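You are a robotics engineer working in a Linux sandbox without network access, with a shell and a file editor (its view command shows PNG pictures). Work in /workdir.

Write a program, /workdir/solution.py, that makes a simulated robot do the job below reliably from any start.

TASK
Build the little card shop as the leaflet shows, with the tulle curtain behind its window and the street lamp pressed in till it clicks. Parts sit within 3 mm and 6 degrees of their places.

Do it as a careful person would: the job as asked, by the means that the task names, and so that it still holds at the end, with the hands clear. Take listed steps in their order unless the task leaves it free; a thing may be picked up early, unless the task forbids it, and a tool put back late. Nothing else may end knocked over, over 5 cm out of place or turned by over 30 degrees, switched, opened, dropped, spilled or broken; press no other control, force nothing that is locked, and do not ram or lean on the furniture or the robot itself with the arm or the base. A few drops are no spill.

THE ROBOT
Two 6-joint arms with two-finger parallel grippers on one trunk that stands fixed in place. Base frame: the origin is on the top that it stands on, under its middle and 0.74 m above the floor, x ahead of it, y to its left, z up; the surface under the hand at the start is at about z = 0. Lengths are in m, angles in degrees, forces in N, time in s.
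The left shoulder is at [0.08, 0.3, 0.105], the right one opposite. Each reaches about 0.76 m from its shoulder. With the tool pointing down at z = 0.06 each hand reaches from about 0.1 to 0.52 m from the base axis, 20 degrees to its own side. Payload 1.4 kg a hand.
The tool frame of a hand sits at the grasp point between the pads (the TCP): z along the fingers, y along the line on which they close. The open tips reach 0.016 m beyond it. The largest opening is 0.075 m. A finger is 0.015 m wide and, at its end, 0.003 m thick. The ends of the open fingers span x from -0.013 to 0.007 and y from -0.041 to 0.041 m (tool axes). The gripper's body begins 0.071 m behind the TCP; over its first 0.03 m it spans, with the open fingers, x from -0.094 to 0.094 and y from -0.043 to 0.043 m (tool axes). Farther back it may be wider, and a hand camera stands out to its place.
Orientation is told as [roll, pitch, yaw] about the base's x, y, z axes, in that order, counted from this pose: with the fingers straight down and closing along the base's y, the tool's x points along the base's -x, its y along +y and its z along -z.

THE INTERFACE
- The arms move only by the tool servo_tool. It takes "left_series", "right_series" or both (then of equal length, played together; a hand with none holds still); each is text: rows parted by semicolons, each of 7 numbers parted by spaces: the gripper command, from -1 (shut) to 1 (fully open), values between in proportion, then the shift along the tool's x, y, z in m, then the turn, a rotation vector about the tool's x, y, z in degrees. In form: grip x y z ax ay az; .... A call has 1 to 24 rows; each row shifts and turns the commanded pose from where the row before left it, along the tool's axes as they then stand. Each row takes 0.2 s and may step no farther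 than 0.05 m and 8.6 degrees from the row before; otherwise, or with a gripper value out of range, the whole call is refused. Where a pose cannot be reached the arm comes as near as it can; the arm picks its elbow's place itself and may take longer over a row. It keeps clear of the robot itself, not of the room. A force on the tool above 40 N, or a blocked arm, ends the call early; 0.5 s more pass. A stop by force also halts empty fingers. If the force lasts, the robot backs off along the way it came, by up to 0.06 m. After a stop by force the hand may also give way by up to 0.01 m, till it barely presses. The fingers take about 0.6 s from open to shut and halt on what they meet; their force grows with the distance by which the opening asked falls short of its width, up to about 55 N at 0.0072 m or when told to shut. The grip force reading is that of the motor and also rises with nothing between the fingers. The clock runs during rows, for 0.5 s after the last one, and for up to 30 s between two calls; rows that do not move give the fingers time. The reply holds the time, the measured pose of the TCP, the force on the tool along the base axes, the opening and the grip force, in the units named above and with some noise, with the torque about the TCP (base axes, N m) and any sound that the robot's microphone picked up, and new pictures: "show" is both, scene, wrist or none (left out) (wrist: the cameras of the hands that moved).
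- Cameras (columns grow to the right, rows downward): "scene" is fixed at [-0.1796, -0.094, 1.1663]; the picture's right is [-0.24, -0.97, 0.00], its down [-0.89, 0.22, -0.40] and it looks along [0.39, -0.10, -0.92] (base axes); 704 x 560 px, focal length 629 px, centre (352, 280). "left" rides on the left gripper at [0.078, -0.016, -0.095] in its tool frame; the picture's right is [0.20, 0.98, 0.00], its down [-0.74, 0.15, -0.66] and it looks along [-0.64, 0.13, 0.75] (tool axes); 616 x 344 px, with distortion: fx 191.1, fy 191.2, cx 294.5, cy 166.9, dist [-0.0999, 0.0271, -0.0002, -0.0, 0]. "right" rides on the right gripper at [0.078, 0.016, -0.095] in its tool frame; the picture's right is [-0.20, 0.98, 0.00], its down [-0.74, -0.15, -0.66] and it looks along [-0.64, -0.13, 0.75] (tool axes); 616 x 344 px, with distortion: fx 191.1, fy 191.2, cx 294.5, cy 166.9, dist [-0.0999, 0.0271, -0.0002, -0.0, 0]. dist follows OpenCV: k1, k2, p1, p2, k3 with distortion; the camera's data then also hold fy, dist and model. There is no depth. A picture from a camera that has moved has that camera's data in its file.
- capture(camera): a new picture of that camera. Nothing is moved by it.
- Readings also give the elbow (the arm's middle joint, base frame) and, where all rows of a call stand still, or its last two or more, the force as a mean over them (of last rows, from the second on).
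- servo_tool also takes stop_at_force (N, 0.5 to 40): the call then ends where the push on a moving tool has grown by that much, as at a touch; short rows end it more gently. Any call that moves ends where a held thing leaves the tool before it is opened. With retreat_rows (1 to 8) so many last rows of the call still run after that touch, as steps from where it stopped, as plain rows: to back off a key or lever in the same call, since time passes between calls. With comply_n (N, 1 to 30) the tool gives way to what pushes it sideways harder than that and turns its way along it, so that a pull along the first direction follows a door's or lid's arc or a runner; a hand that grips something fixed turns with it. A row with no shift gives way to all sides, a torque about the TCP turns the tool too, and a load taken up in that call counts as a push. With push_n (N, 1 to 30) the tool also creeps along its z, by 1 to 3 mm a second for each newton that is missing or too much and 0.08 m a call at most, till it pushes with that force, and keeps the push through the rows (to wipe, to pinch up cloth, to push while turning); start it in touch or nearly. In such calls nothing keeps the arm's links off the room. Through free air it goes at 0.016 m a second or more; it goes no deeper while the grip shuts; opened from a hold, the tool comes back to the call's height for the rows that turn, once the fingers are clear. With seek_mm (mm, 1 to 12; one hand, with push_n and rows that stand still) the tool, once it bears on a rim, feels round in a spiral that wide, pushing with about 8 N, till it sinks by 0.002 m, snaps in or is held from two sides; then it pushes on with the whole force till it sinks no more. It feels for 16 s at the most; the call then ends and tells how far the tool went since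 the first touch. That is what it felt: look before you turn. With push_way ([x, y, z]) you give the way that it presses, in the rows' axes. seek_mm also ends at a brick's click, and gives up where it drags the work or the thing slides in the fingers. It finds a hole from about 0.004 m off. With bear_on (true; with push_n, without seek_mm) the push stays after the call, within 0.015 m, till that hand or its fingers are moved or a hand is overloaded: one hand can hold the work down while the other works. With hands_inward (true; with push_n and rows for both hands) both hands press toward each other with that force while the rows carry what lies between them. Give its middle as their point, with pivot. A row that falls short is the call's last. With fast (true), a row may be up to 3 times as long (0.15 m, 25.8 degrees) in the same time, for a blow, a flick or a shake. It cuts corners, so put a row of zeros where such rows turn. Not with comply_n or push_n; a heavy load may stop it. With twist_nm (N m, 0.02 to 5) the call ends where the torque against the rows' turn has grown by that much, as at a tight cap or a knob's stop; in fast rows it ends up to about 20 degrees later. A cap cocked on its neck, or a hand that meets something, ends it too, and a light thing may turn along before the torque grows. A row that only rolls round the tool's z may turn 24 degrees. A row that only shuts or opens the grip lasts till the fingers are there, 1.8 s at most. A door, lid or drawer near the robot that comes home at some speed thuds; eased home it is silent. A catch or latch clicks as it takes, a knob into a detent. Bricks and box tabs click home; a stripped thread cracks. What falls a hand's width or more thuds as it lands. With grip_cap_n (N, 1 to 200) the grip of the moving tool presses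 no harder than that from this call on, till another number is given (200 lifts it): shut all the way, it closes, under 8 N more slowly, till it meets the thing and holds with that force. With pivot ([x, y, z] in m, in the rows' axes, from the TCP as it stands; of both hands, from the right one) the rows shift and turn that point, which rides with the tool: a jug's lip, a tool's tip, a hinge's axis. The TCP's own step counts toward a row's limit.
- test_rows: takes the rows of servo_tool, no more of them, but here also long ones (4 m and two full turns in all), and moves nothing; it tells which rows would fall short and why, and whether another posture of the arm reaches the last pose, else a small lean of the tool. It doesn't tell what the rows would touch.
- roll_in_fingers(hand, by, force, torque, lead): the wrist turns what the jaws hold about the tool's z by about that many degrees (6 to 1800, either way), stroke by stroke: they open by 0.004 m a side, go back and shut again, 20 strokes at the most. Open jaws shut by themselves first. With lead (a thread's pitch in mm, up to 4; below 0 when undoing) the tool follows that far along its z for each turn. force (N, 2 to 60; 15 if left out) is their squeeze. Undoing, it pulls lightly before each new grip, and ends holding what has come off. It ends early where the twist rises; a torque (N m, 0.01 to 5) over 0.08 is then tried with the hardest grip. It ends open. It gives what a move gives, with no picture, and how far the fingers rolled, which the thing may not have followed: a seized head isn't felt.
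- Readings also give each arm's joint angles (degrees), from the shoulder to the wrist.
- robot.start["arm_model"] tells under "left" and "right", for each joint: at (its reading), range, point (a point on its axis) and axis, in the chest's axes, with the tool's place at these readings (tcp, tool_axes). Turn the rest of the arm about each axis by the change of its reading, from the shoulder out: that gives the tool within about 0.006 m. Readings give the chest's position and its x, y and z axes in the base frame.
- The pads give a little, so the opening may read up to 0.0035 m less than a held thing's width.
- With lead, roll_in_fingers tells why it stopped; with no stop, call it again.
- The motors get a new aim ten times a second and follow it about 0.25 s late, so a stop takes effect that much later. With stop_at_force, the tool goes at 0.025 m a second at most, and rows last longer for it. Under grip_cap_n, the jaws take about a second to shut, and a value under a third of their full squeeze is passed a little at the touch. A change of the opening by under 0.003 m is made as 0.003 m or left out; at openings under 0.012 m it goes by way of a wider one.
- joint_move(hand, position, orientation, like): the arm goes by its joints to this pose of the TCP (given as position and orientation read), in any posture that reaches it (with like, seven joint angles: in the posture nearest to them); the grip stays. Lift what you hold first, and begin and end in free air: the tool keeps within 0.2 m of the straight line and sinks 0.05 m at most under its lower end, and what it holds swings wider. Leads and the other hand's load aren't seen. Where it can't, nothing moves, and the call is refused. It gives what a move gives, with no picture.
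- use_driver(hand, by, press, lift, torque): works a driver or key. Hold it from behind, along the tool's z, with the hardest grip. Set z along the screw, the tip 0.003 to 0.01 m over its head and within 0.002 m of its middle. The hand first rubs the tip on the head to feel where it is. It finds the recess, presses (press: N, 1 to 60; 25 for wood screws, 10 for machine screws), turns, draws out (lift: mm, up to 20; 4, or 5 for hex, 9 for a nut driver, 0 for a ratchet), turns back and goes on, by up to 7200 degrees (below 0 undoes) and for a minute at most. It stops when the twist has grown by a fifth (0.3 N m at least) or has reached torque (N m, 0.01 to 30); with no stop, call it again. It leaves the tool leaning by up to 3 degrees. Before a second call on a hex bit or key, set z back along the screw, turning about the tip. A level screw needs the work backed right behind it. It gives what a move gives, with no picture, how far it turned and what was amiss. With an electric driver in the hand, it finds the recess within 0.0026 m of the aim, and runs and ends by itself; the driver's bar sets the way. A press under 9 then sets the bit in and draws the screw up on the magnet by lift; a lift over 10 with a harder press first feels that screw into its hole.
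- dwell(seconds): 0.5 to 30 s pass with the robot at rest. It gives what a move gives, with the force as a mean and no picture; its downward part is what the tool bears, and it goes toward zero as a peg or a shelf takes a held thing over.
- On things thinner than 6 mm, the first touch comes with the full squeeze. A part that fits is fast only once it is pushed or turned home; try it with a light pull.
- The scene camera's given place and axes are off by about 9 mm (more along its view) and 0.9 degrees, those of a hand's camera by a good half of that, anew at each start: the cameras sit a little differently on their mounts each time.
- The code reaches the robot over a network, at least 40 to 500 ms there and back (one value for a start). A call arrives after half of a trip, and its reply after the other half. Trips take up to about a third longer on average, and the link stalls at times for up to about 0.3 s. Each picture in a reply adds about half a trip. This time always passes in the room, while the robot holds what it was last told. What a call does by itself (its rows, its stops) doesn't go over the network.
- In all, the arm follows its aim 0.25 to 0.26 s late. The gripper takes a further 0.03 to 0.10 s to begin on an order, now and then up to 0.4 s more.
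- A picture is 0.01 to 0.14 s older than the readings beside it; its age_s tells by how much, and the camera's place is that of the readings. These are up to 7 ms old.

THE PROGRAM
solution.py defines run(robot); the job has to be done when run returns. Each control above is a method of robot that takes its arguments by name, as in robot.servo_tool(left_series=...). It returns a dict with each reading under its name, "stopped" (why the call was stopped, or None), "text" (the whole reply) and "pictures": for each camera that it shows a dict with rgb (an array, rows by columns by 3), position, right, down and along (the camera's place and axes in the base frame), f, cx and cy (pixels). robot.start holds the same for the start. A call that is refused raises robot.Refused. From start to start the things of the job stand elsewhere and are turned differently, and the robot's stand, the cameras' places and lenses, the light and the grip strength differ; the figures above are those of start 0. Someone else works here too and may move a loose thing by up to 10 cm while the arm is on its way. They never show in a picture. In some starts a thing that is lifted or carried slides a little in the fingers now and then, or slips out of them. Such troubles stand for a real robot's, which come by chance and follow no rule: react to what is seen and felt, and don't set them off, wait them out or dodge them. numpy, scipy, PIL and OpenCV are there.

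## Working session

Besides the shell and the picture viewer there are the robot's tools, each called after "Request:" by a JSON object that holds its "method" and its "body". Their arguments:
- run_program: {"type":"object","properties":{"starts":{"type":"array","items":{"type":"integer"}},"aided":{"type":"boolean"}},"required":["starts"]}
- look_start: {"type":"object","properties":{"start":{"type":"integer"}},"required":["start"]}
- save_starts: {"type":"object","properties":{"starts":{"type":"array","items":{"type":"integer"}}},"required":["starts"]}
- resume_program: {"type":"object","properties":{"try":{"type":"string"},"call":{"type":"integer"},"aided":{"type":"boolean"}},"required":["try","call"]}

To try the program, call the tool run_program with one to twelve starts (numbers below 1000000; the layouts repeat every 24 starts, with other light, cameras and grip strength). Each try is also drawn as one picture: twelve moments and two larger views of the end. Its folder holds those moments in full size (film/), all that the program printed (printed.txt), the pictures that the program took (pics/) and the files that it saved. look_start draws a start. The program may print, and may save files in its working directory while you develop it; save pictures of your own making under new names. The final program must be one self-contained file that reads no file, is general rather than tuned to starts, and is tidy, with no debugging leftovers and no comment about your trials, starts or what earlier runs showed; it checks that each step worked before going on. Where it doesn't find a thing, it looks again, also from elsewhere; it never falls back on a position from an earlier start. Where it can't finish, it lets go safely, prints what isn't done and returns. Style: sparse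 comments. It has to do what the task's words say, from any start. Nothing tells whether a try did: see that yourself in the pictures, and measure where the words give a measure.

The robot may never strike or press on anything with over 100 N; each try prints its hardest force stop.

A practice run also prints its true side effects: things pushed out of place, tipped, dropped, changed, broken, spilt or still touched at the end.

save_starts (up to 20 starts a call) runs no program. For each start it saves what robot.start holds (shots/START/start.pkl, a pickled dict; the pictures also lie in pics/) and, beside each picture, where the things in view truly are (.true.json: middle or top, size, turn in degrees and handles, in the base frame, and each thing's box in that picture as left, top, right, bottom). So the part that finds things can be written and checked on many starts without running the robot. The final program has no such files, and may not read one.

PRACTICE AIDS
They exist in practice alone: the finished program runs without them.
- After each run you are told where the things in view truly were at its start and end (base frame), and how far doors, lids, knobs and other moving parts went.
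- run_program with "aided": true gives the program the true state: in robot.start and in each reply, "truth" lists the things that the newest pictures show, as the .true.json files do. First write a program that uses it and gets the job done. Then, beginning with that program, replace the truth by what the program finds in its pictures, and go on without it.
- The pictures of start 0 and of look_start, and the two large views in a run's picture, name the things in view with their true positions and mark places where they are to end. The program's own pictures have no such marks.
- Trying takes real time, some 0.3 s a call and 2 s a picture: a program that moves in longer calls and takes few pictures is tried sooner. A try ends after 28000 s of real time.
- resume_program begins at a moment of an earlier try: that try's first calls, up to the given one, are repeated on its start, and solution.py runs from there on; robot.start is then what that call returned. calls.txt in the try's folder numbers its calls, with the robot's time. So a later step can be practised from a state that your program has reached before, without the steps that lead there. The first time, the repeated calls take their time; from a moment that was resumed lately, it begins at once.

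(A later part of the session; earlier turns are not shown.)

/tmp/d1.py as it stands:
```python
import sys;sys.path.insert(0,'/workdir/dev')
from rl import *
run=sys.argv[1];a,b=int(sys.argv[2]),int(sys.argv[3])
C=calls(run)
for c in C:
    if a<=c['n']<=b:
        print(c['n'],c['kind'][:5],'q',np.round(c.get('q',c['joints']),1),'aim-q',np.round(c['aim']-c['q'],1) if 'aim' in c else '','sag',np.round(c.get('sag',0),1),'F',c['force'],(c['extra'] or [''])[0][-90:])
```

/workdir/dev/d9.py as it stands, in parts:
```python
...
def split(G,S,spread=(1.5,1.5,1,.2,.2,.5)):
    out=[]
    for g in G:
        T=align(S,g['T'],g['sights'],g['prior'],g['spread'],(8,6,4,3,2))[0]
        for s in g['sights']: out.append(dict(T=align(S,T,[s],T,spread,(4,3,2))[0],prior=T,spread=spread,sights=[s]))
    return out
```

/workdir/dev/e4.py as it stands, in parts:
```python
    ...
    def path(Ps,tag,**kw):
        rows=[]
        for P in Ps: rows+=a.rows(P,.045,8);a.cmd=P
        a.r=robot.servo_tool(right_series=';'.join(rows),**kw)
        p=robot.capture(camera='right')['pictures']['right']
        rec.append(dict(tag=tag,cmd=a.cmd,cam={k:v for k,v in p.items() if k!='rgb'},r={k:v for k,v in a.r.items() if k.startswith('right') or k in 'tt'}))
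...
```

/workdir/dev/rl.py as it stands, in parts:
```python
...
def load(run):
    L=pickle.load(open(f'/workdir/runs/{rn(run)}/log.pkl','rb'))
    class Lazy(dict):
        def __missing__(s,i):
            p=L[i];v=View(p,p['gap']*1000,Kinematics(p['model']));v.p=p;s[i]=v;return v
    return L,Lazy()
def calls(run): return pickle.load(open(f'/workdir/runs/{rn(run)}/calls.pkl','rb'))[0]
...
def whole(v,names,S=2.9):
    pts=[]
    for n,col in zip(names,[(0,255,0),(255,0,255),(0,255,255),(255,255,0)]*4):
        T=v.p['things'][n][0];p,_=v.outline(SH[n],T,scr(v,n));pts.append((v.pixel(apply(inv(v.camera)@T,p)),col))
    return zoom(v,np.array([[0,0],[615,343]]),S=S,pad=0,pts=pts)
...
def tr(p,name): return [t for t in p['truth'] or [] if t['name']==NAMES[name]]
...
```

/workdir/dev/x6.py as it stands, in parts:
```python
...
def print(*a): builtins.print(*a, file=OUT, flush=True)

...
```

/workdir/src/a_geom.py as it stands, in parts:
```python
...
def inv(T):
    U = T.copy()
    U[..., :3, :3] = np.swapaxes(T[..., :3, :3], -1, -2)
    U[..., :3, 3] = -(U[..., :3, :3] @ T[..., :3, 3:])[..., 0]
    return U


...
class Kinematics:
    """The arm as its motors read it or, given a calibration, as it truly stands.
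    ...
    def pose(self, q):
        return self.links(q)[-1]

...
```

Request:
{"method": "run_program", "body": {"starts": [2,4,6,9,15,16,21,23], "aided": true}}

```text
start 2: the program ran to its end; ended at 1295 s after 1438 calls; force stops 0; side effects: none; picture: runs/032_start2/film.png
truly, at the start (base frame, m): shop plinth middle [0.256, -0.348, 0.051], turned -97.0 degrees; striped rear wall middle [0.438, -0.128, 0.048], turned -90.0 degrees; short side wall middle [0.27, -0.168, 0.048], turned -90.0 degrees; short side wall middle [0.326, -0.088, 0.048], turned -90.0 degrees; shop front wall middle [0.382, -0.128, 0.048], turned -90.0 degrees; tulle curtain middle [0.214, -0.168, 0.045], turned -90.0 degrees; arched gate middle [0.212, -0.078, 0.04], turned -90.0 degrees; little shop counter middle [0.402, -0.458, 0.017], turned 118.0 degrees; little rose pot middle [0.44, -0.37, 0.016], turned 174.0 degrees; little rose pot middle [0.073, -0.577, 0.016], turned 152.0 degrees; lattice roof middle [0.381, -0.652, 0.023], turned -106.0 degrees; roof sign middle [0.268, -0.083, 0.024], turned -90.0 degrees; brick chimney middle [0.233, -0.552, 0.017], turned 106.0 degrees; little street lamp middle [0.277, -0.646, 0.038], turned 87.0 degrees; blue house page middle [0.37, 0.295, 0.005], turned -92.0 degrees; card shop leaflet middle [0.581, -0.356, 0.133], turned -87.0 degrees
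truly, at the end (base frame, m): shop plinth middle [0.256, -0.348, 0.051], turned -97.0 degrees; striped rear wall middle [0.438, -0.128, 0.048], turned -90.0 degrees; short side wall middle [0.27, -0.168, 0.048], turned -90.0 degrees; short side wall middle [0.326, -0.088, 0.048], turned -90.0 degrees; shop front wall middle [0.382, -0.128, 0.048], turned -90.0 degrees; tulle curtain middle [0.214, -0.168, 0.045], turned -90.0 degrees; arched gate middle [0.212, -0.078, 0.04], turned -90.0 degrees; little rose pot middle [0.44, -0.37, 0.016], turned 174.0 degrees; little rose pot middle [0.073, -0.577, 0.016], turned 152.0 degrees; lattice roof middle [0.381, -0.652, 0.023], turned -106.0 degrees; roof sign middle [0.268, -0.083, 0.024], turned -90.0 degrees; brick chimney middle [0.233, -0.552, 0.017], turned 106.0 degrees; little street lamp middle [0.277, -0.646, 0.038], turned 87.0 degrees; blue house page middle [0.37, 0.295, 0.005], turned -92.0 degrees; shop-front cover middle [0.218, 0.25, 0.006], turned -88.0 degrees; scrapbook leaflet middle [0.579, 0.43, 0.133], turned -90.0 degrees

start 4: the program ran to its end; ended at 1367 s after 922 calls; force stops 0; side effects: none; picture: runs/032_start4/film.png
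truly, at the start (base frame, m): shop plinth middle [0.337, -0.335, 0.051], turned 175.0 degrees; striped rear wall middle [0.41, -0.138, 0.048], turned -95.0 degrees; short side wall middle [0.239, -0.164, 0.048], turned -95.0 degrees; short side wall middle [0.301, -0.089, 0.048], turned -95.0 degrees; shop front wall middle [0.354, -0.133, 0.048], turned -95.0 degrees; tulle curtain middle [0.183, -0.159, 0.045], turned -95.0 degrees; arched gate middle [0.189, -0.069, 0.04], turned -95.0 degrees; little dress form middle [0.095, -0.414, 0.035], turned 62.0 degrees; little shop counter middle [0.26, -0.564, 0.017], turned -137.0 degrees; little rose pot middle [0.145, -0.435, 0.016], turned -12.0 degrees; little rose pot middle [0.057, -0.574, 0.016], turned -46.0 degrees; lattice roof middle [0.374, -0.565, 0.023], turned 82.0 degrees; roof sign middle [0.245, -0.079, 0.024], turned -95.0 degrees; brick chimney middle [0.195, -0.534, 0.017], turned 122.0 degrees; little street lamp middle [0.194, -0.576, 0.038], turned 107.0 degrees; blue house page middle [0.37, 0.295, 0.005], turned -92.0 degrees
truly, at the end (base frame, m): shop plinth middle [0.336, -0.335, 0.051], turned 174.0 degrees; short side wall middle [0.263, -0.348, 0.058], turned 84.0 degrees; shop front wall middle [0.337, -0.313, 0.058], turned 174.0 degrees; arched gate middle [0.377, -0.3, 0.042], turned 175.0 degrees; little rose pot middle [0.296, -0.273, 0.024], turned 74.0 degrees; little rose pot middle [0.336, -0.277, 0.024], turned 71.0 degrees; lattice roof middle [0.333, -0.355, 0.118], turned 176.0 degrees; roof sign middle [0.349, -0.356, 0.149], turned 176.0 degrees; brick chimney middle [0.299, -0.352, 0.148], turned 174.0 degrees; little street lamp middle [0.421, -0.283, 0.046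], turned -51.0 degrees; blue house page middle [0.37, 0.295, 0.005], turned -92.0 degrees; shop-front cover middle [0.218, 0.25, 0.006], turned -88.0 degrees; scrapbook leaflet middle [0.579, 0.43, 0.133], turned -90.0 degrees; brass thumb nut middle [0.27, 0.13, 0.006], turned 90.0 degrees; back cover middle [0.23, 0.43, 0.035], turned -90.0 degrees; card shop leaflet middle [0.591, -0.37, 0.133], turned -90.0 degrees

start 6: the program ran to its end; ended at 1751 s after 998 calls; force stops 0; side effects: none; picture: runs/032_start6/film.png
truly, at the start (base frame, m): shop plinth middle [0.285, -0.32, 0.051], turned -90.0 degrees; striped rear wall middle [0.414, -0.07, 0.048], turned -86.0 degrees; short side wall middle [0.249, -0.122, 0.048], turned -86.0 degrees; short side wall middle [0.299, -0.038, 0.048], turned -86.0 degrees; shop front wall middle [0.358, -0.074, 0.048], turned -86.0 degrees; tulle curtain middle [0.193, -0.125, 0.045], turned -86.0 degrees; arched gate middle [0.185, -0.036, 0.04], turned -86.0 degrees; little dress form middle [0.417, -0.288, 0.035], turned 30.0 degrees; little shop counter middle [0.154, -0.274, 0.017], turned 148.0 degrees; little rose pot middle [0.344, -0.517, 0.016], turned 39.0 degrees; little rose pot middle [0.286, -0.51, 0.016], turned -66.0 degrees; lattice roof middle [0.382, -0.674, 0.023], turned 83.0 degrees; roof sign middle [0.242, -0.037, 0.024], turned -86.0 degrees; brick chimney middle [0.136, -0.518, 0.017], turned 112.0 degrees; little street lamp middle [0.246, -0.641, 0.038], turned 111.0 degrees; blue house page middle [0.37, 0.345, 0.005], turned -92.0 degrees
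truly, at the end (base frame, m): shop plinth middle [0.285, -0.32, 0.051], turned -91.0 degrees; shop front wall middle [0.263, -0.319, 0.058], turned -91.0 degrees; arched gate middle [0.246, -0.281, 0.042], turned 91.0 degrees; lattice roof middle [0.313, -0.321, 0.121], turned -91.0 degrees; roof sign middle [0.316, -0.306, 0.151], turned 89.0 degrees; brick chimney middle [0.315, -0.356, 0.151], turned 179.0 degrees; little street lamp middle [0.226, -0.239, 0.046], turned -163.0 degrees; blue house page middle [0.37, 0.345, 0.005], turned -92.0 degrees; brass thumb nut middle [0.27, 0.18, 0.006], turned 90.0 degrees; shop-front cover middle [0.218, 0.3, 0.006], turned -88.0 degrees; card shop leaflet middle [0.57, -0.248, 0.133], turned -88.0 degrees; wooden spacer bead middle [0.218, 0.19, 0.005], turned 90.0 degrees; brass thumb nut middle [0.27, 0.124, 0.006], turned 90.0 degrees; scrapbook leaflet middle [0.579, 0.48, 0.133], turned -90.0 degrees; wooden spacer bead middle [0.218, 0.142, 0.005], turned 90.0 degrees; back cover middle [0.23, 0.48, 0.035], turned -90.0 degrees

start 9: the program ran to its end; ended at 3086 s after 1874 calls; force stops 0; side effects: none; picture: runs/032_start9/film.png
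truly, at the start (base frame, m): shop plinth middle [0.214, -0.43, 0.051], turned 85.0 degrees; striped rear wall middle [0.422, -0.192, 0.048], turned -83.0 degrees; short side wall middle [0.26, -0.251, 0.048], turned -83.0 degrees; short side wall middle [0.306, -0.165, 0.048], turned -83.0 degrees; shop front wall middle [0.367, -0.199, 0.048], turned -83.0 degrees; tulle curtain middle [0.204, -0.258, 0.045], turned -83.0 degrees; arched gate middle [0.193, -0.168, 0.04], turned -83.0 degrees; little dress form middle [0.432, -0.353, 0.035], turned 96.0 degrees; little shop counter middle [0.253, -0.611, 0.017], turned 20.0 degrees; little rose pot middle [0.388, -0.504, 0.016], turned 126.0 degrees; little rose pot middle [0.193, -0.672, 0.016], turned -58.0 degrees; lattice roof middle [0.377, -0.656, 0.023], turned 96.0 degrees; roof sign middle [0.249, -0.167, 0.024], turned -83.0 degrees; brick chimney middle [0.106, -0.619, 0.017], turned 105.0 degrees; little street lamp middle [0.237, -0.72, 0.038], turned 117.0 degrees; blue house page middle [0.37, 0.245, 0.005], turned -92.0 degrees
truly, at the end (base frame, m): shop plinth middle [0.208, -0.427, 0.051], turned 82.0 degrees; striped rear wall middle [0.147, -0.419, 0.058], turned -98.0 degrees; little rose pot middle [0.272, -0.39, 0.024], turned 43.0 degrees; little rose pot middle [0.266, -0.43, 0.024], turned 99.0 degrees; lattice roof middle [0.188, -0.424, 0.118], turned 81.0 degrees; roof sign middle [0.185, -0.44, 0.149], turned 80.0 degrees; brick chimney middle [0.194, -0.389, 0.148], turned -100.0 degrees; little street lamp middle [0.256, -0.515, 0.046], turned 38.0 degrees; blue house page middle [0.37, 0.245, 0.005], turned -92.0 degrees; scrapbook leaflet middle [0.579, 0.38, 0.133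], turned -90.0 degrees; back cover middle [0.23, 0.38, 0.035], turned -90.0 degrees; shop-front cover middle [0.218, 0.2, 0.006], turned -88.0 degrees; pink house page middle [0.37, 0.515, 0.005], turned -88.0 degrees; slotted panel stand middle [0.314, -0.204, 0.009], turned -84.0 degrees; card shop leaflet middle [0.571, -0.433, 0.133], turned -92.0 degrees; brass thumb nut middle [0.27, 0.08, 0.006], turned 90.0 degrees

start 15: the program ran to its end; ended at 851 s after 561 calls; force stops 0; side effects: none; picture: runs/032_start15/film.png
truly, at the start (base frame, m): shop plinth middle [0.282, -0.385, 0.051], turned 8.0 degrees; striped rear wall middle [0.407, -0.185, 0.048], turned -89.0 degrees; short side wall middle [0.24, -0.226, 0.048], turned -89.0 degrees; short side wall middle [0.295, -0.146, 0.048], turned -89.0 degrees; shop front wall middle [0.351, -0.185, 0.048], turned -89.0 degrees; tulle curtain middle [0.184, -0.227, 0.045], turned -89.0 degrees; arched gate middle [0.181, -0.137, 0.04], turned -89.0 degrees; little dress form middle [0.043, -0.624, 0.035], turned 74.0 degrees; little shop counter middle [0.377, -0.722, 0.017], turned 162.0 degrees; little rose pot middle [0.07, -0.48, 0.016], turned -83.0 degrees; little rose pot middle [0.303, -0.56, 0.016], turned -71.0 degrees; lattice roof middle [0.405, -0.597, 0.023], turned -83.0 degrees; roof sign middle [0.238, -0.141, 0.024], turned -89.0 degrees; brick chimney middle [0.005, -0.734, 0.017], turned -146.0 degrees; little street lamp middle [0.27, -0.686, 0.038], turned 112.0 degrees; blue house page middle [0.37, 0.245, 0.005], turned -92.0 degrees
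truly, at the end (base frame, m): shop plinth middle [0.282, -0.385, 0.051], turned 8.0 degrees; striped rear wall middle [0.274, -0.324, 0.058], turned -172.0 degrees; short side wall middle [0.351, -0.355, 0.058], turned 98.0 degrees; shop front wall middle [0.285, -0.407, 0.058], turned 8.0 degrees; tulle curtain middle [0.309, -0.389, 0.047], turned -173.0 degrees; little dress form middle [0.306, -0.367, 0.043], turned 70.0 degrees; little shop counter middle [0.243, -0.356, 0.025], turned -172.0 degrees; lattice roof middle [0.405, -0.597, 0.023], turned -83.0 degrees; roof sign middle [0.229, -0.141, 0.024], turned -89.0 degrees; brick chimney middle [0.005, -0.734, 0.017], turned -146.0 degrees; blue house page middle [0.37, 0.245, 0.005], turned -92.0 degrees; scrapbook leaflet middle [0.579, 0.38, 0.133], turned -90.0 degrees; back cover middle [0.23, 0.38, 0.035], turned -90.0 degrees; shop-front cover middle [0.218, 0.2, 0.006], turned -88.0 degrees; pink house page middle [0.37, 0.515, 0.005], turned -88.0 degrees; slotted panel stand middle [0.286, -0.185, 0.009], turned -89.0 degrees

start 16: the program ran to its end; ended at 1129 s after 694 calls; force stops 0; side effects: none; picture: runs/032_start16/film.png
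truly, at the start (base frame, m): shop plinth middle [0.332, -0.299, 0.051], turned -14.0 degrees; striped rear wall middle [0.422, -0.092, 0.048], turned -95.0 degrees; short side wall middle [0.251, -0.117, 0.048], turned -95.0 degrees; short side wall middle [0.314, -0.043, 0.048], turned -95.0 degrees; shop front wall middle [0.366, -0.087, 0.048], turned -95.0 degrees; tulle curtain middle [0.195, -0.113, 0.045], turned -95.0 degrees; arched gate middle [0.202, -0.023, 0.04], turned -95.0 degrees; little dress form middle [0.101, -0.535, 0.035], turned 69.0 degrees; little shop counter middle [0.161, -0.373, 0.017], turned -172.0 degrees; little rose pot middle [0.217, -0.511, 0.016], turned 149.0 degrees; little rose pot middle [0.039, -0.577, 0.016], turned 21.0 degrees; lattice roof middle [0.394, -0.521, 0.023], turned -85.0 degrees; roof sign middle [0.257, -0.033, 0.024], turned -95.0 degrees; brick chimney middle [0.037, -0.47, 0.017], turned 79.0 degrees; little street lamp middle [0.372, -0.637, 0.038], turned 81.0 degrees; blue house page middle [0.37, 0.345, 0.005], turned -92.0 degrees
truly, at the end (base frame, m): shop plinth middle [0.332, -0.298, 0.051], turned -14.0 degrees; short side wall middle [0.267, -0.263, 0.058], turned -104.0 degrees; little rose pot middle [0.324, -0.356, 0.024], turned 61.0 degrees; little rose pot middle [0.363, -0.365, 0.024], turned -68.0 degrees; lattice roof middle [0.337, -0.279, 0.118], turned -15.0 degrees; roof sign middle [0.322, -0.275, 0.149], turned 164.0 degrees; brick chimney middle [0.371, -0.288, 0.148], turned 75.0 degrees; blue house page middle [0.37, 0.345, 0.005], turned -92.0 degrees; brass thumb nut middle [0.27, 0.18, 0.006], turned 90.0 degrees; shop-front cover middle [0.218, 0.3, 0.006],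 turned -88.0 degrees; card shop leaflet middle [0.586, -0.33, 0.133], turned -93.0 degrees; wooden spacer bead middle [0.218, 0.19, 0.005], turned 90.0 degrees; brass thumb nut middle [0.27, 0.124, 0.006], turned 90.0 degrees; scrapbook leaflet middle [0.579, 0.48, 0.133], turned -90.0 degrees; wooden spacer bead middle [0.218, 0.142, 0.005], turned 90.0 degrees; back cover middle [0.23, 0.48, 0.035], turned -90.0 degrees

start 21: the program ran to its end; ended at 2675 s after 1440 calls; force stops 0; side effects: none; picture: runs/032_start21/film.png
truly, at the start (base frame, m): shop plinth middle [0.324, -0.297, 0.051], turned -29.0 degrees; striped rear wall middle [0.435, -0.075, 0.048], turned -90.0 degrees; short side wall middle [0.267, -0.115, 0.048], turned -90.0 degrees; short side wall middle [0.323, -0.035, 0.048], turned -90.0 degrees; shop front wall middle [0.379, -0.075, 0.048], turned -90.0 degrees; tulle curtain middle [0.211, -0.115, 0.045], turned -90.0 degrees; arched gate middle [0.21, -0.025, 0.04], turned -90.0 degrees; little dress form middle [0.13, -0.427, 0.035], turned 17.0 degrees; little shop counter middle [0.19, -0.549, 0.017], turned 100.0 degrees; little rose pot middle [0.138, -0.532, 0.016], turned -159.0 degrees; little rose pot middle [0.188, -0.624, 0.016], turned 58.0 degrees; lattice roof middle [0.391, -0.582, 0.023], turned -106.0 degrees; roof sign middle [0.266, -0.03, 0.024], turned -90.0 degrees; brick chimney middle [0.243, -0.496, 0.017], turned 43.0 degrees; little street lamp middle [0.181, -0.496, 0.038], turned 113.0 degrees; blue house page middle [0.37, 0.345, 0.005], turned -92.0 degrees
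truly, at the end (base frame, m): shop plinth middle [0.329, -0.272, 0.051], turned -21.0 degrees; striped rear wall middle [0.351, -0.214, 0.058], turned 159.0 degrees; short side wall middle [0.404, -0.279, 0.058], turned -111.0 degrees; short side wall middle [0.269, -0.229, 0.058], turned -111.0 degrees; shop front wall middle [0.379, -0.088, 0.048], turned -90.0 degrees; tulle curtain middle [0.351, -0.287, 0.047], turned 160.0 degrees; arched gate middle [0.28, -0.295, 0.042], turned 160.0 degrees; little dress form middle [0.358, -0.268, 0.043], turned 116.0 degrees; little shop counter middle [0.31, -0.229, 0.025], turned 159.0 degrees; little rose pot middle [0.138, -0.532, 0.016], turned -159.0 degrees; little rose pot middle [0.188, -0.624, 0.016], turned 58.0 degrees; lattice roof middle [0.391, -0.582, 0.023], turned -106.0 degrees; roof sign middle [0.268, -0.029, 0.024], turned -90.0 degrees; brick chimney middle [0.243, -0.496, 0.017], turned 43.0 degrees; little street lamp middle [0.181, -0.496, 0.038], turned 113.0 degrees; blue house page middle [0.37, 0.345, 0.005], turned -92.0 degrees

start 23: the program ran to its end; ended at 1133 s after 688 calls; force stops 0; side effects: none; picture: runs/032_start23/film.png
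truly, at the start (base frame, m): shop plinth middle [0.155, -0.528, 0.051], turned -172.0 degrees; striped rear wall middle [0.388, -0.267, 0.048], turned -87.0 degrees; short side wall middle [0.222, -0.314, 0.048], turned -87.0 degrees; short side wall middle [0.274, -0.232, 0.048], turned -87.0 degrees; shop front wall middle [0.332, -0.269, 0.048], turned -87.0 degrees; tulle curtain middle [0.166, -0.317, 0.045], turned -87.0 degrees; arched gate middle [0.16, -0.227, 0.04], turned -87.0 degrees; little dress form middle [0.053, -0.827, 0.035], turned 86.0 degrees; little shop counter middle [0.199, -0.827, 0.017], turned 60.0 degrees; little rose pot middle [0.363, -0.438, 0.016], turned 54.0 degrees; little rose pot middle [0.087, -0.754, 0.016], turned -105.0 degrees; lattice roof middle [0.38, -0.658, 0.023], turned -65.0 degrees; roof sign middle [0.216, -0.23, 0.024], turned -87.0 degrees; brick chimney middle [0.213, -0.75, 0.017], turned -115.0 degrees; little street lamp middle [0.26, -0.851, 0.038], turned 119.0 degrees; pink house page middle [0.37, 0.415, 0.005], turned -88.0 degrees
truly, at the end (base frame, m): shop plinth middle [0.213, -0.486, 0.051], turned -173.0 degrees; striped rear wall middle [0.221, -0.548, 0.058], turned -173.0 degrees; short side wall middle [0.145, -0.515, 0.058], turned -83.0 degrees; short side wall middle [0.288, -0.497, 0.058], turned 97.0 degrees; shop front wall middle [0.329, -0.269, 0.048], turned -86.0 degrees; tulle curtain middle [0.187, -0.488, 0.046], turned 7.0 degrees; arched gate middle [0.154, -0.248, 0.04], turned 94.0 degrees; little dress form middle [0.189, -0.503, 0.043], turned 5.0 degrees; little shop counter middle [0.251, -0.515, 0.025], turned -173.0 degrees; little rose pot middle [0.363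, -0.438, 0.016], turned 54.0 degrees; little rose pot middle [0.087, -0.754, 0.016], turned -105.0 degrees; lattice roof middle [0.38, -0.658, 0.023], turned -65.0 degrees; roof sign middle [0.212, -0.23, 0.024], turned -86.0 degrees; brick chimney middle [0.213, -0.75, 0.017], turned -115.0 degrees; little street lamp middle [0.26, -0.851, 0.038], turned 119.0 degrees; pink house page middle [0.37, 0.415, 0.005], turned -88.0 degrees
```

```bash
cd /workdir; python dev/sum.py 32 | cut -c1-1100
```

```text
start15 slid dress form[-0.25 0. -1.25] | slid left wall[ 0.25 5.75 -3.75] | T:front wall: out of reach. | lamp x3 | BAD lamp [2, -2, 3] t1 | The gate redo | T:gate: no grasp will do. | Stopping: the gate could not be set in. | Not done: gate, roof, chimney, sign. | t 851.1
start16 !the arm would meet the | BAD chimney [1, -1, -2] t0 | BAD sign [-1, 1, -2] t0 | The shop is built. | t 1128.8
start2 T:dress form: no grasp will do. | Stopping: the dress form could not be set in. | Not done: dress form, curtain, rear wall, left wall, right wall, gate, front wall, left po | t 1294.0
start21 BAD curtain [0, 7, 0] t11 | The curtain redo | BAD curtain [0, 6, 0] t11 | BAD curtain [-1, 7, 0] t11 | BAD curtain [0, 7, 0] t11 | BAD curtain [0, -7, 0] t11 | BAD curtain [0, 6, 0] t11 | BAD curtain [0, 7, 0] t11 | BAD curtain [-1, 7, 0] t11 | BAD curtain [0, -7, 0] t11 | BAD curtain [0, 6, 0] t11 | BAD curtain [0, 7, 0] t11 | The gate redo | front wall x25 | T:front wall: out of reach. | T:front wall: it would not go in. | T:front wall: no place to look from. | Stopping: the front wall could not be set in. | Not done: front wall, left pot, right pot, lamp, roof, chimney, sign. | t 2674.7
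start23 gate x3 | T:gate: out of reach. | T:gate: stopped in row 5 (right hand): the force on the tool changed by as much as was ask | T:gate: stopped in row 4 (right hand): the force on the tool changed by as much as was ask | T:gate: stopped in row 5 (right hand): the force on the tool changed by as much as was ask | T:gate: the rack is not where it was. | gate x3 | T:gate: out of reach. | !the arm would meet the | T:gate: the hand did not get where it was sent. | Stopping: the gate could not be set in. | Not done: gate, front wall, left pot, right pot, lamp, roof, chimney, sign. | t 1132.5
start4 !the arm would meet the | curtain x4 | rear wall x4 | gate x4 | slid front wall[-0.25 0.5 -1.5 ] | T:left pot: the left pot is not where it was. | left pot x5 | BAD lamp [1, 0, 2] t0 | slid roof[0.25 3.5 0. ] | BAD chimney [2, 1, -2] t0 | BAD sign [-1, 0, -3] t0 | The sign redo | BAD sign [0, 1, -3] t0 | The shop is built. | t 1366.6
start6 !the arm would meet the | T:counter: the hand did not get where it was sent. | curtain x5 | slid front wall[ 0. 1.75 -3. ] | lamp x5 | BAD curtain [0, 6, 0] t11 | The curtain redo | front wall x5 | slid front wall[ 0. 2.75 -3.25] | slid front wall[-0.25 -0.5 1.5 ] | slid roof[0.25 4.75 0.5 ] | BAD chimney [0, 2, -3] t0 | T:sign: no place to look from. | Stopping: the sign could not be set in. | The shop is built. | t 1750.6
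start9 The curtain redo | BAD curtain [0, 7, 0] t11 | BAD curtain [-1, 6, 0] t11 | rear wall x26 | slid rear wall[-0.75 2. -0.75] | T:rear wall: it would not go in. | slid rear wall[ 1.75 1. -2.5 ] | rear wall x14 | T:left wall: the rack is not where it was. | T:left wall: stopped in row 6 (right hand): the force on the tool changed by as much as wa | BAD left wall [255, -49, -10] t5 | T:left wall: the left wall is nowhere to be seen. | slid left wall[-1. 4. -2.] | gate x4 | slid front wall[-0.5 0.5 -1.5] | T:left pot: the left pot is not where it was. | BAD lamp [-3, -4, 0] t1 | slid roof[-0.25 4.5 0.75] | BAD chimney [-1, 0, -2] t0 | T:sign: no place to look from. | BAD sign [-1, 0, -2] t4 | The sign redo | T:sign: no place to look from. | BAD sign [0, -1, -2] t3 | The shop is built. | t 3085.4
```

```bash
cd /workdir && grep -v "^   plinth" runs/032_start6/dev.txt | sed -n '/^== roof/,$p' | cut -c1-170; echo; grep -v "^   plinth" runs/032_start15/dev.txt | sed -n '/^== front wall/,$p' | cut -c1-170 | head -50
```

```text
== roof cost 1.2 tilt -15 [ 0.  0. 47.] to [  0.  20. 101.] pic 193 call 784
   locate roof 193 0.65 [ 378.62 -680.9     1.21   82.06]
   locate roof 194 0.60 [ 379.36 -681.15    0.84   82.33]
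   take [-2.82 -0.06  4.01  0.04 -0.29  0.04] [-2.82 -0.06  4.01  0.04 -0.29  0.04]
   gap 29.2 force 50 call 796
   load 197 0.08 0.59 [0.25 4.75 0.5 ] SLID
   lower -4 [-0.12  0.32  0.01  0.38  0.11 -0.11] F [1.9, -0.4, 4.9]
   press 6 [ 0.1   0.09  0.23  0.58  0.11 -0.17] F [0.3, -0.2, 7.1]
 examine roof 0.73 [ 0.8 -0.1  0.5  0.1  0.1 -0.2] TRUE [0.65 0.01 0.   0.  ] tilt 0 pic 201 [0.73]
== chimney cost 0.7 tilt -10 [ 0.  0. 33.] to [35.  0. 46.] pic 201 call 817
   locate chimney 201 0.90 [ 135.59 -521.52    0.22   20.88]
   locate chimney 202 0.72 [ 136.6  -521.62    0.21   20.18]
   take [-1.43  0.35  0.43  0.05  0.18  0.05] [-1.43  0.35  0.43  0.05  0.18  0.05]
   gap 17.0 force 50 call 829
   locate roof 205 0.77 [ 307.28 -325.82   95.06  -91.59]
   locate roof 206 0.75 [ 307.44 -326.04   95.44  -91.69]
   locate roof 207 0.75 [ 307.3  -325.78   95.49  -91.69]
   lower -2 [-0.37 -1.72 -0.28 -0.29 -0.06 -0.04] F [2.2, 0.0, 1.5]
   press 6 [ 0.13 -1.27 -2.52  0.   -0.26 -0.  ] F [-0.5, 0.3, 7.3]
 examine chimney 0.66 [ 0.5 -0.4 -0.1  0.2  0.3 -0.5] TRUE [   0.17    1.79   -2.67 -269.89] tilt 0 pic 209 [0.66]
== sign cost 4.2 tilt -0 [ 0.  0. 34.] to [-16.   0.  46.] pic 209 call 847
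   locate rack 209 0.61 [304.25 -83.66   0.64 -86.47]
   locate rack 210 0.64 [304.49 -83.41   0.04 -86.4 ]
   take [-0.22 -0.18  3.74  0.08  0.56 -0.05] [0.54 0.   3.74 0.   0.55 0.  ]
   gap 2.1 force 50 call 858
   locate roof 213 0.66 [ 307.74 -327.04   95.36  -91.62]
   locate roof 214 0.71 [ 307.94 -327.24   95.59  -91.5 ]
   locate roof 215 0.70 [ 308.1  -326.64   95.63  -91.37]
   lower -2 [ 0.48  0.52 -0.93  0.08 -0.09 -0.08] F [-0.6, -0.1, -1.0]
   press 6 [-0.89  1.46 -3.62  0.58  0.3  -0.08] F [0.3, -1.7, 6.7]
   wedge [ 0.84  1.37 -2.3   0.47 -0.23  2.83] F [-1.6, 1.4, -0.8]
Trouble with the sign: no place to look from.
 recover 897 223
Trouble with the sign: no place to look from.
 recover 913 230
Trouble with the sign: no place to look from.
 recover 929 237
Trouble with the sign: no place to look from.
 recover 946 244
Trouble with the sign: no place to look from.
 recover 963 250
Trouble with the sign: no place to look from.
 recover 979 256
Trouble with the sign: no place to look from.
Stopping: the sign could not be set in.
The shop is built.
t 1750.6

== front wall cost 3.5 tilt -5 [-32.   0.  76.] to [  0. -22. 101.] pic 108 call 389
Trouble with the front wall: out of reach.
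 recover 389 108
== front wall cost 5.1 tilt -5 [ 0.  0. 80.] to [  0. -22. 101.] pic 108 call 390
   locate rack 108 0.64 [ 282.33 -190.76   -0.02  -89.46]
   locate rack 109 0.63 [ 282.5  -190.8    -0.02  -89.41]
   take [-2.24  0.02  3.05 -0.21 -0.26 -0.06] [-2.51  0.    3.07  0.   -0.26  0.  ]
   gap 2.2 force 55 call 402
   lower 75 [ 0.38  0.2  76.02 -0.12 -0.42 -0.01] F [1.3, -2.0, 0.8]
   lower -3 [ 1.66 -0.83  0.02 -0.65 -0.67  0.04] F [1.7, -0.3, 4.6]
   press 6 [ 1.59 -0.62 -0.17 -0.65 -0.67  0.04] F [2.8, -2.0, 9.0]
 examine front wall 0.65 [ 0.3 -0.8  0.1  0.2  0.2 -0.1] TRUE [-0.09 -0.2   0.    0.  ] tilt 0 pic 116 [0.65]
== left pot cost 1.3 tilt -0 [ 0.  0. 27.] to [  6. -58.  16.] pic 116 call 424
   locate left pot 116 0.65 [ 295.36 -566.37   -0.05    0.  ]
   locate left pot 117 0.55 [ 296.74 -565.99   -0.09    0.  ]
   take [ 0.06 -0.1  -0.03  0.92  0.26 -0.  ] [ 0.06 -0.1  -0.03  0.92  0.26 -0.  ]
   gap 21.3 force 55 call 436
   lower -2 [ 0.18  0.45 -0.18  0.89 -0.4  -0.03] F [0.6, -1.5, 2.5]
   press 6 [ 0.67  0.21 -0.39  1.14 -0.7   0.06] F [2.6, -3.4, 7.8]
 examine left pot 0.63 [ 0.1 -0.7 -0.   0.1 -0.1 -0. ] TRUE [  0.07   0.6    0.   -73.  ] tilt 0 pic 124 [0.63]
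== right pot cost 1.3 tilt -0 [ 0.  0. 27.] to [ 46. -58.  16.] pic 124 call 457
   locate right pot 124 0.69 [  61.82 -485.25    0.22   -0.  ]
   locate right pot 125 0.61 [  62.47 -486.68    0.2    -0.  ]
   take [-4.57  0.05 -1.5  -0.5  -0.44 -0.  ] [-4.57  0.05 -1.5  -0.5  -0.44 -0.  ]
   gap 21.5 force 55 call 469
   lower -2 [ 0.46 -0.12  0.39 -0.67 -0.7   0.12] F [-0.7, -0.2, 1.9]
   press 6 [-0.19 -0.87  0.11 -1.07 -0.76  0.02] F [1.6, -0.7, 8.1]
 examine right pot 0.58 [-0.1  0.5 -0.  -0.1 -0.  -0. ] TRUE [  0.52   0.97   0.   -84.  ] tilt 0 pic 132 [0.58]
== lamp cost 0.8 tilt -0 [ 0.  0. 23.] to [-80. -60.  16.] pic 132 call 492
   locate lamp 132 0.76 [ 261.64 -691.77    0.18    0.  ]
   locate lamp 133 0.77 [ 261.89 -691.84    0.09    0.  ]
   take [-1.38  0.46 -1.28  2.12  0.79 -0.01] [-1.38  0.46 -1.28  2.12  0.79 -0.01]
   gap 16.3 force 55 call 504
   load 138 0.27 0.33 [ 0.25 -1.   -2.  ] 
   lower -2 [-0.75 -0.89  6.72  0.57 -0.17 -0.1 ] F [0.0, -1.2, 10.7]
   lower 22 [-2.88 -3.22 20.92 -0.03  0.2  -0.1 ] F [-0.7, -0.4, -0.3]
   lower -2 [ 0.45  0.26  0.82  0.29 -0.3  -0.2 ] F [-0.1, -2.4, 4.8]
   lower 2 [-1.24 -0.57  0.33  0.02  0.33 -0.3 ] F [-0.8, 1.6, -1.8]
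   press 8 [-1.93 -2.96 -1.47 -0.07  0.29 -0.5 ] F [1.1, -1.9, 9.9]
   !! call 536 None ['heard: snap']
   press 14 [-0.99 -3.2  -2.69  0.01  0.11 -0.6 ] F [1.6, -2.8, 14.4]
 clicked TRUE [  2.23  -1.9    2.69 107.6 ] tilt 1
 examine curtain 0.68 [ 1.1 -0.3  0.5  0.8  0.5 -1. ] TRUE [  0.18   0.28   0.   359.  ] tilt 0 pic 143 [0.68 0.7 ]
 examine gate 0.59 [ 6.4 -0.3  4.7  2.2 -1.1 -0.8] TRUE [ 0.19 -0.12  0.    1.  ] tilt 0 pic 145 [0.48 0.59]
The gate does not stand right; it is taken again.
Trouble with the gate: no grasp will do.
 recover 552 145
Trouble with the gate: no grasp will do.
 recover 553 145
Trouble with the gate: no grasp will do.
```

View /workdir/runs/032_start6/film.png

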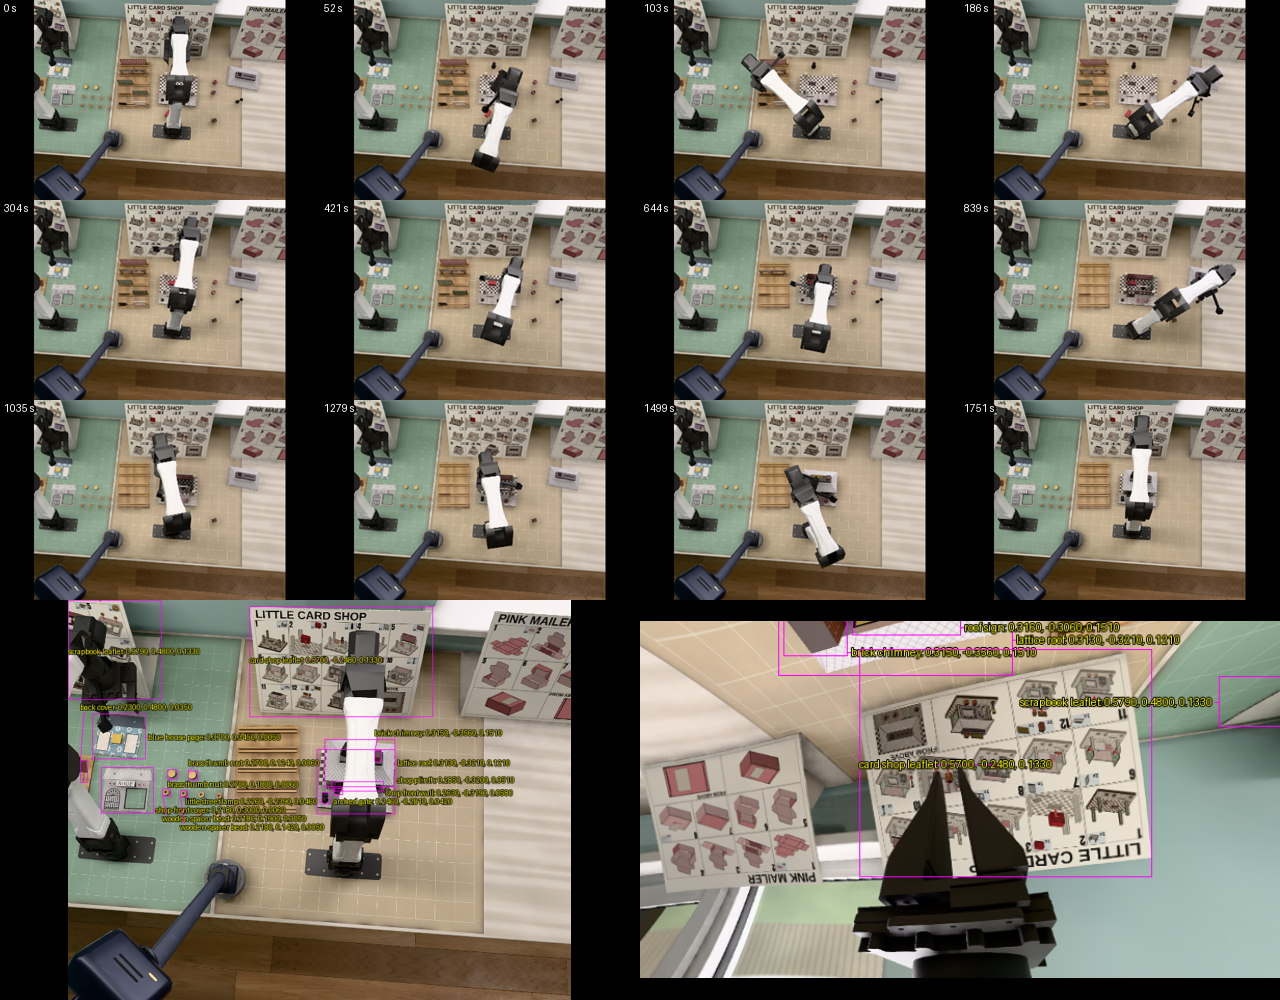

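```bash
cd /workdir && cat > /tmp/d4.py <<'E'
import sys;sys.path.insert(0,'/workdir/dev')
from rl import *
run,name,a=sys.argv[1],sys.argv[2],int(sys.argv[3]);b=int(sys.argv[4]) if len(sys.argv)>4 else 9999
L,V=load(run);last=None
for i,p in enumerate(L):
    t=tr(p,name)
    if a<=i<=b and t:
        s=' '.join('%s y%.0f t%.0f'%(np.round(np.array(x['centre'])*1000),x['yaw'],x['tilt']) for x in t)
        if s!=last: print(i,p['n'],s)
        last=s
E
python /tmp/d4.py 32_6 roof 200; python /tmp/d1.py 32_6 885 905 | cut -c1-150;python /tmp/d1.py 32_6 990 999 | cut -c1-150
```

```text
200 817 [ 305. -321.  118.] y-91 t0
208 847 [ 306. -321.  118.] y-91 t0
216 882 [ 313. -321.  121.] y-91 t4
885 servo q [  2.2 -19.8   0.   98.9  76.6 102.6  14.1] aim-q  sag 0 F [-1.0, 0.3, 0.0] 
886 servo q [ 25.4 -30.2   0.  110.7  73.  111.8 -56.2] aim-q  sag 0 F [-0.2, 0.8, -0.1] 
887 servo q [  44.5  -39.5  124.3   69.9  119.2 -114.8] aim-q [ 0.5 -0.1  0.6 -0.2  0.2 -0.3] sag [-0.3  0.4 -0.5  0.3  0.   0.1] F [-0.1, 0.6, 0.7] 
889 servo q [  35.2  -28.   111.7   63.8  114.5 -112.6] aim-q [ 0.4  0.3 -0.2 -0.4  0.   0.2] sag [-0.3  0.4 -0.5  0.3  0.   0.1] F [-1.9, -0.1, -2.6]
891 servo q [ -23.8  -13.2   89.4   82.4   46.2 -105.7] aim-q [ 0.3 -0.   0.3 -0.1 -0.   0. ] sag [-0.3  0.4 -0.5  0.3  0.   0.1] F [0.6, 0.0, -0.4] 
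893 servo q [-53.7 -25.4   0.  106.9  79.9  46.1  35. ] aim-q  sag 0 F [0.9, -0.9, 1.1] 
894 servo q [-60.8 -28.5 111.6  79.3  46.2  70.6] aim-q [-0.1 -0.5  0.6 -0.2  0.1  0.1] sag [-0.3  0.4 -0.5  0.3  0.   0.1] F [0.0, 1.3, -0.3] 
896 servo q [  8.7 -16.5  87.9  83.7 124.9 113.9] aim-q [ 0.8 -0.1  0.3  0.1  1.   0.4] sag [-0.3  0.4 -0.5  0.3  0.   0.1] F [-1.1, -1.5, -3.2] 
898 servo q [  8.6 -16.5  87.9  83.6 124.8 113.8] aim-q [ 0.4 -0.4  0.5 -0.3  0.   0. ] sag [-0.3  0.4 -0.5  0.3  0.   0.1] F [0.2, -0.2, -0.7] 
900 servo q [ 21.5 -15.3  88.2  79.1 134.5 104.4] aim-q [ 0.5 -0.   0.4 -0.6  0.5 -0.2] sag [-0.3  0.4 -0.5  0.3  0.   0.1] F [-1.4, -1.5, -3.5] 
902 servo q [-61.3 -39.  125.1  65.4  48.6  84.7] aim-q [ 0.1  0.1  0.3  0.2 -0.2 -0.9] sag [-0.3  0.4 -0.5  0.3  0.   0.1] F [1.0, -0.1, 1.4] 
904 servo q [-48.3 -38.6 118.9  70.8  51.1  82.5] aim-q [ 0.4  0.1 -0.1  0.1  0.3 -0.4] sag [-0.3  0.4 -0.5  0.3  0.   0.1] F [-0.6, 0.0, -1.9] 
991 servo q [-18.1 -25.2   0.   95.8  79.9  69.4 -71.2] aim-q  sag 0 F [0.9, -0.2, 1.1] 
992 servo q [ -23.2  -32.3  100.2   80.3   60.  -106.4] aim-q [-0.1 -0.1 -0.1  0.9 -0.2 -0.7] sag [-0.3  0.4 -0.5  0.3  0.   0.1] F [0.8, 1.4, -0.7] 
994 servo q [  42.7  -25.7  118.8   75.8  124.9 -113.4] aim-q [0.6 0.2 0.3 0.5 0.3 0. ] sag [-0.3  0.4 -0.5  0.3  0.   0.1] F [-0.1, 1.9, 1.5] 
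996 servo q [ 15.8  -3.5   0.   88.5  77.8 102.6 -41.8] aim-q  sag 0 F [-2.6, 0.2, -1.9] 
997 servo q [-0.  10.  70.  79.9 89.5  0.1] aim-q [0.1 0.  0.1 0.1 0.1 0.2] sag [-0.3  0.4 -0.5  0.3  0.   0.1] F [-3.7, 0.5, -3.5] 
```

```bash
cd /workdir && cat > /tmp/d5.py <<'E'
import sys;sys.path.insert(0,'/workdir/dev')
from rl import *
run=sys.argv[1];a,b=int(sys.argv[2]),int(sys.argv[3]);ref=sys.argv[4] if len(sys.argv)>4 else 'plinth'
C=calls(run);L,V=load(run)
for c in C:
    if a<=c['n']<=b and 'q' in c:
        p=[p for p in L if p['n']<=c['n']][-1];m=Kinematics(p['model']);T=inv(p['things'][ref][0])@m.pose(c['q'])
        print(c['n'],'tcp',T[:3,3].round(1),'z',T[:3,2].round(2),'q',np.round(c['q']),'gap %.1f'%(c['gap']*1000),'F',c['force'],c['opts'] or '',(c['extra'] or [''])[0][-60:])
E
python /tmp/d5.py 32_6 872 884; grep -v "^   plinth" runs/032_start23/dev.txt | sed -n '/^== gate/,$p' | cut -c1-150 | head -48
```

```text
872 tcp [-15.   17.9 185.5] z [ 0.02  0.06 -1.  ] q [-12.  -6.  96.  87.  89.  80.] gap 2.1 F [0.6, -0.7, -0.2]  
873 tcp [-14.4  20.8 177.6] z [ 0.02  0.03 -1.  ] q [-12.  -4.  96.  87.  89.  80.] gap 2.1 F [0.0, 0.6, -0.2]  
874 tcp [-14.9  20.5 170.5] z [ 0.01 -0.   -1.  ] q [-12.  -3.  97.  87.  89.  80.] gap 2.1 F [-0.6, -0.1, -1.0]  
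875 tcp [-13.8  19.8 167.8] z [ 0.02 -0.01 -1.  ] q [-12.  -2.  97.  87.  89.  80.] gap 2.1 F [0.3, -1.7, 6.7]  
876 tcp [-15.2  19.9 169.1] z [ 0.01 -0.01 -1.  ] q [-11.  -2.  97.  87.  89.  77.] gap 2.1 F [-1.6, 1.4, -0.8]  
877 tcp [-15.4  19.9 169.2] z [ 0.01 -0.01 -1.  ] q [-11.  -2.  97.  87.  89.  78.] gap 2.1 F [0.4, -1.1, 0.2]  
878 tcp [-15.3  19.9 169.3] z [ 0.01 -0.01 -1.  ] q [-11.  -2.  97.  87.  89.  78.] gap 2.1 F [0.5, -0.7, -0.5]  
879 tcp [-15.4  19.9 169.2] z [ 0.01 -0.01 -1.  ] q [-11.  -2.  97.  87.  89.  78.] gap 2.8 F [-0.5, -1.3, 0.3] {'grip_cap_n': 1} 
880 tcp [-15.3  19.9 169.3] z [ 0.01 -0.01 -1.  ] q [-11.  -2.  97.  87.  89.  78.] gap 12.9 F [1.2, 0.1, -0.1] {'grip_cap_n': 200} 
881 tcp [-16.8  42.  202.1] z [ 0.03  0.13 -0.99] q [-10.  -3.  90.  87.  89.  79.] gap 12.9 F [1.1, 0.0, 0.1]  
883 tcp [ 50.7  49.6 225.2] z [ 0.19  0.27 -0.94] q [-20.  -8.  91.  80.  94.  85.] gap 12.9 F [2.4, -0.2, 1.1]  
== gate cost 5.3 tilt 15 [ 0.  0. 60.] to [-38. -39.  16.] pic 87 call 297
   locate rack 87 0.41 [ 266.81 -270.5     0.99  -86.75]
   locate rack 88 0.39 [ 266.56 -270.6     1.15  -86.53]
   take [-2.49  0.49  0.98 -0.    0.34  0.03] [-1.71  0.    0.98  0.    0.34  0.  ]
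   gap 2.2 force 56 call 309
Trouble with the gate: out of reach.
 recover 309 91
   locate rack 91 0.43 [ 267.47 -270.95    0.84  -86.64]
   locate rack 92 0.37 [ 266.78 -270.2     0.97  -86.54]
   locate rack 93 0.36 [ 266.39 -270.25    0.91  -86.54]
   lower 2 [-0.32  0.22 11.08  0.7   0.47 -0.06] F [0.6, 2.9, 11.6]
   lower 26 [ 0.18 -0.46 26.08  0.41  0.39 -0.04] F [-0.2, 1.0, -2.3]
   lower 2 [-0.4   0.14 10.98  0.7   0.36  0.04] F [-0.2, 3.7, 11.3]
   lower 26 [ 0.18  0.01 26.81  0.21  0.2  -0.19] F [0.2, 1.0, -0.9]
   lower 2 [ 2.01 -5.29  1.31  0.32  0.24  0.13] F [0.4, 0.0, 1.2]
   lower -3 [ 1.35 -5.12 -0.19  0.42  0.33  0.16] F [0.2, 1.7, 5.4]
   press 6 [ 0.88 -6.22 -0.49  0.24  0.63  0.11] F [1.4, 1.7, 4.4]
   locate rack 104 0.39 [ 263.67 -269.88   -0.07  -86.29]
 examine gate 0.42 [ 1.5 -1.2  0.5 11.  -0.4 -0.8]  pic 105 [0.42]
== gate cost 7.7 tilt -30 [ 0.  0. 60.] to [-38. -39.  16.] pic 105 call 375
   locate rack 105 0.38 [ 262.99 -267.81   -0.43  -86.34]
   locate rack 106 0.38 [ 263.26 -267.93   -0.52  -86.29]
   !! call 381 stopped in row 5 (right hand): the force on the tool changed by as much as was asked; the commanded pose now lies on the row's line, as
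Trouble with the gate: stopped in row 5 (right hand): the force on the tool changed by as much as was asked; the commanded pose now lies on the row's 
 recover 381 107
== gate cost 9.9 tilt 15 [ 0.  0. 60.] to [-38. -39.  16.] pic 107 call 412
   locate rack 107 0.49 [ 263.45 -270.78    0.64  -86.09]
   locate rack 108 0.45 [ 263.34 -270.92    0.64  -86.02]
   !! call 418 stopped in row 4 (right hand): the force on the tool changed by as much as was asked; the commanded pose now lies on the row's line, as
Trouble with the gate: stopped in row 4 (right hand): the force on the tool changed by as much as was asked; the commanded pose now lies on the row's 
 recover 418 109
== gate cost 11.9 tilt -30 [ 0.  0. 60.] to [-38. -39.  16.] pic 109 call 457
   locate rack 109 0.37 [ 263.12 -268.76    1.02  -85.91]
   locate rack 110 0.38 [ 263.02 -268.36   -0.41  -86.06]
   !! call 463 stopped in row 5 (right hand): the force on the tool changed by as much as was asked; the commanded pose now lies on the row's line, as
Trouble with the gate: stopped in row 5 (right hand): the force on the tool changed by as much as was asked; the commanded pose now lies on the row's 
 recover 463 111
== gate cost 13.6 tilt 30 [ 0.  0. 60.] to [  40. -112.   18.] pic 111 call 494
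   locate rack 111 0.45 [ 263.51 -270.36    0.49  -86.  ]
   locate rack 112 0.47 [ 263.34 -270.24    1.    -85.96]
   take [-1.07 -0.18 -4.03 -0.    0.89 -0.01] [-0.15  0.   -4.04 -0.    0.89 -0.  ]
   gap 2.4 force 55 call 506
   locate rack 115 0.57 [ 262.53 -271.11    0.77  -86.41]
   locate rack 116 0.59 [ 262.12 -269.72    0.46  -86.7 ]
   locate rack 117 0.62 [ 262.29 -269.68    0.34  -86.8 ]
   lower 2 [ 5.92  0.43  0.82 -0.58  0.09  0.01] F [-0.3, -0.3, 0.8]
   lower -3 [ 6.72  0.38 -0.77 -0.48 -0.02 -0.14] F [-0.5, -2.6, 3.9]
   press 6 [ 6.03  1.48 -1.01 -0.39  0.38  0.  ] F [1.7, -1.4, 4.6]
```

```bash
cd /workdir && cat > /tmp/v1.py <<'E'
import sys;sys.path.insert(0,'/workdir/dev')
from rl import *
ims=[]
for a in sys.argv[2:]:
    run,i=a.split(':');L,V=load(run);v=V[int(i)];ims.append(whole(v,sys.argv[1].split(','),S=2.0))
cv2.imwrite('/tmp/o.png',np.vstack(ims))
E
python /tmp/v1.py rack 32_23:92 32_23:116
```

```text
(no output)
```

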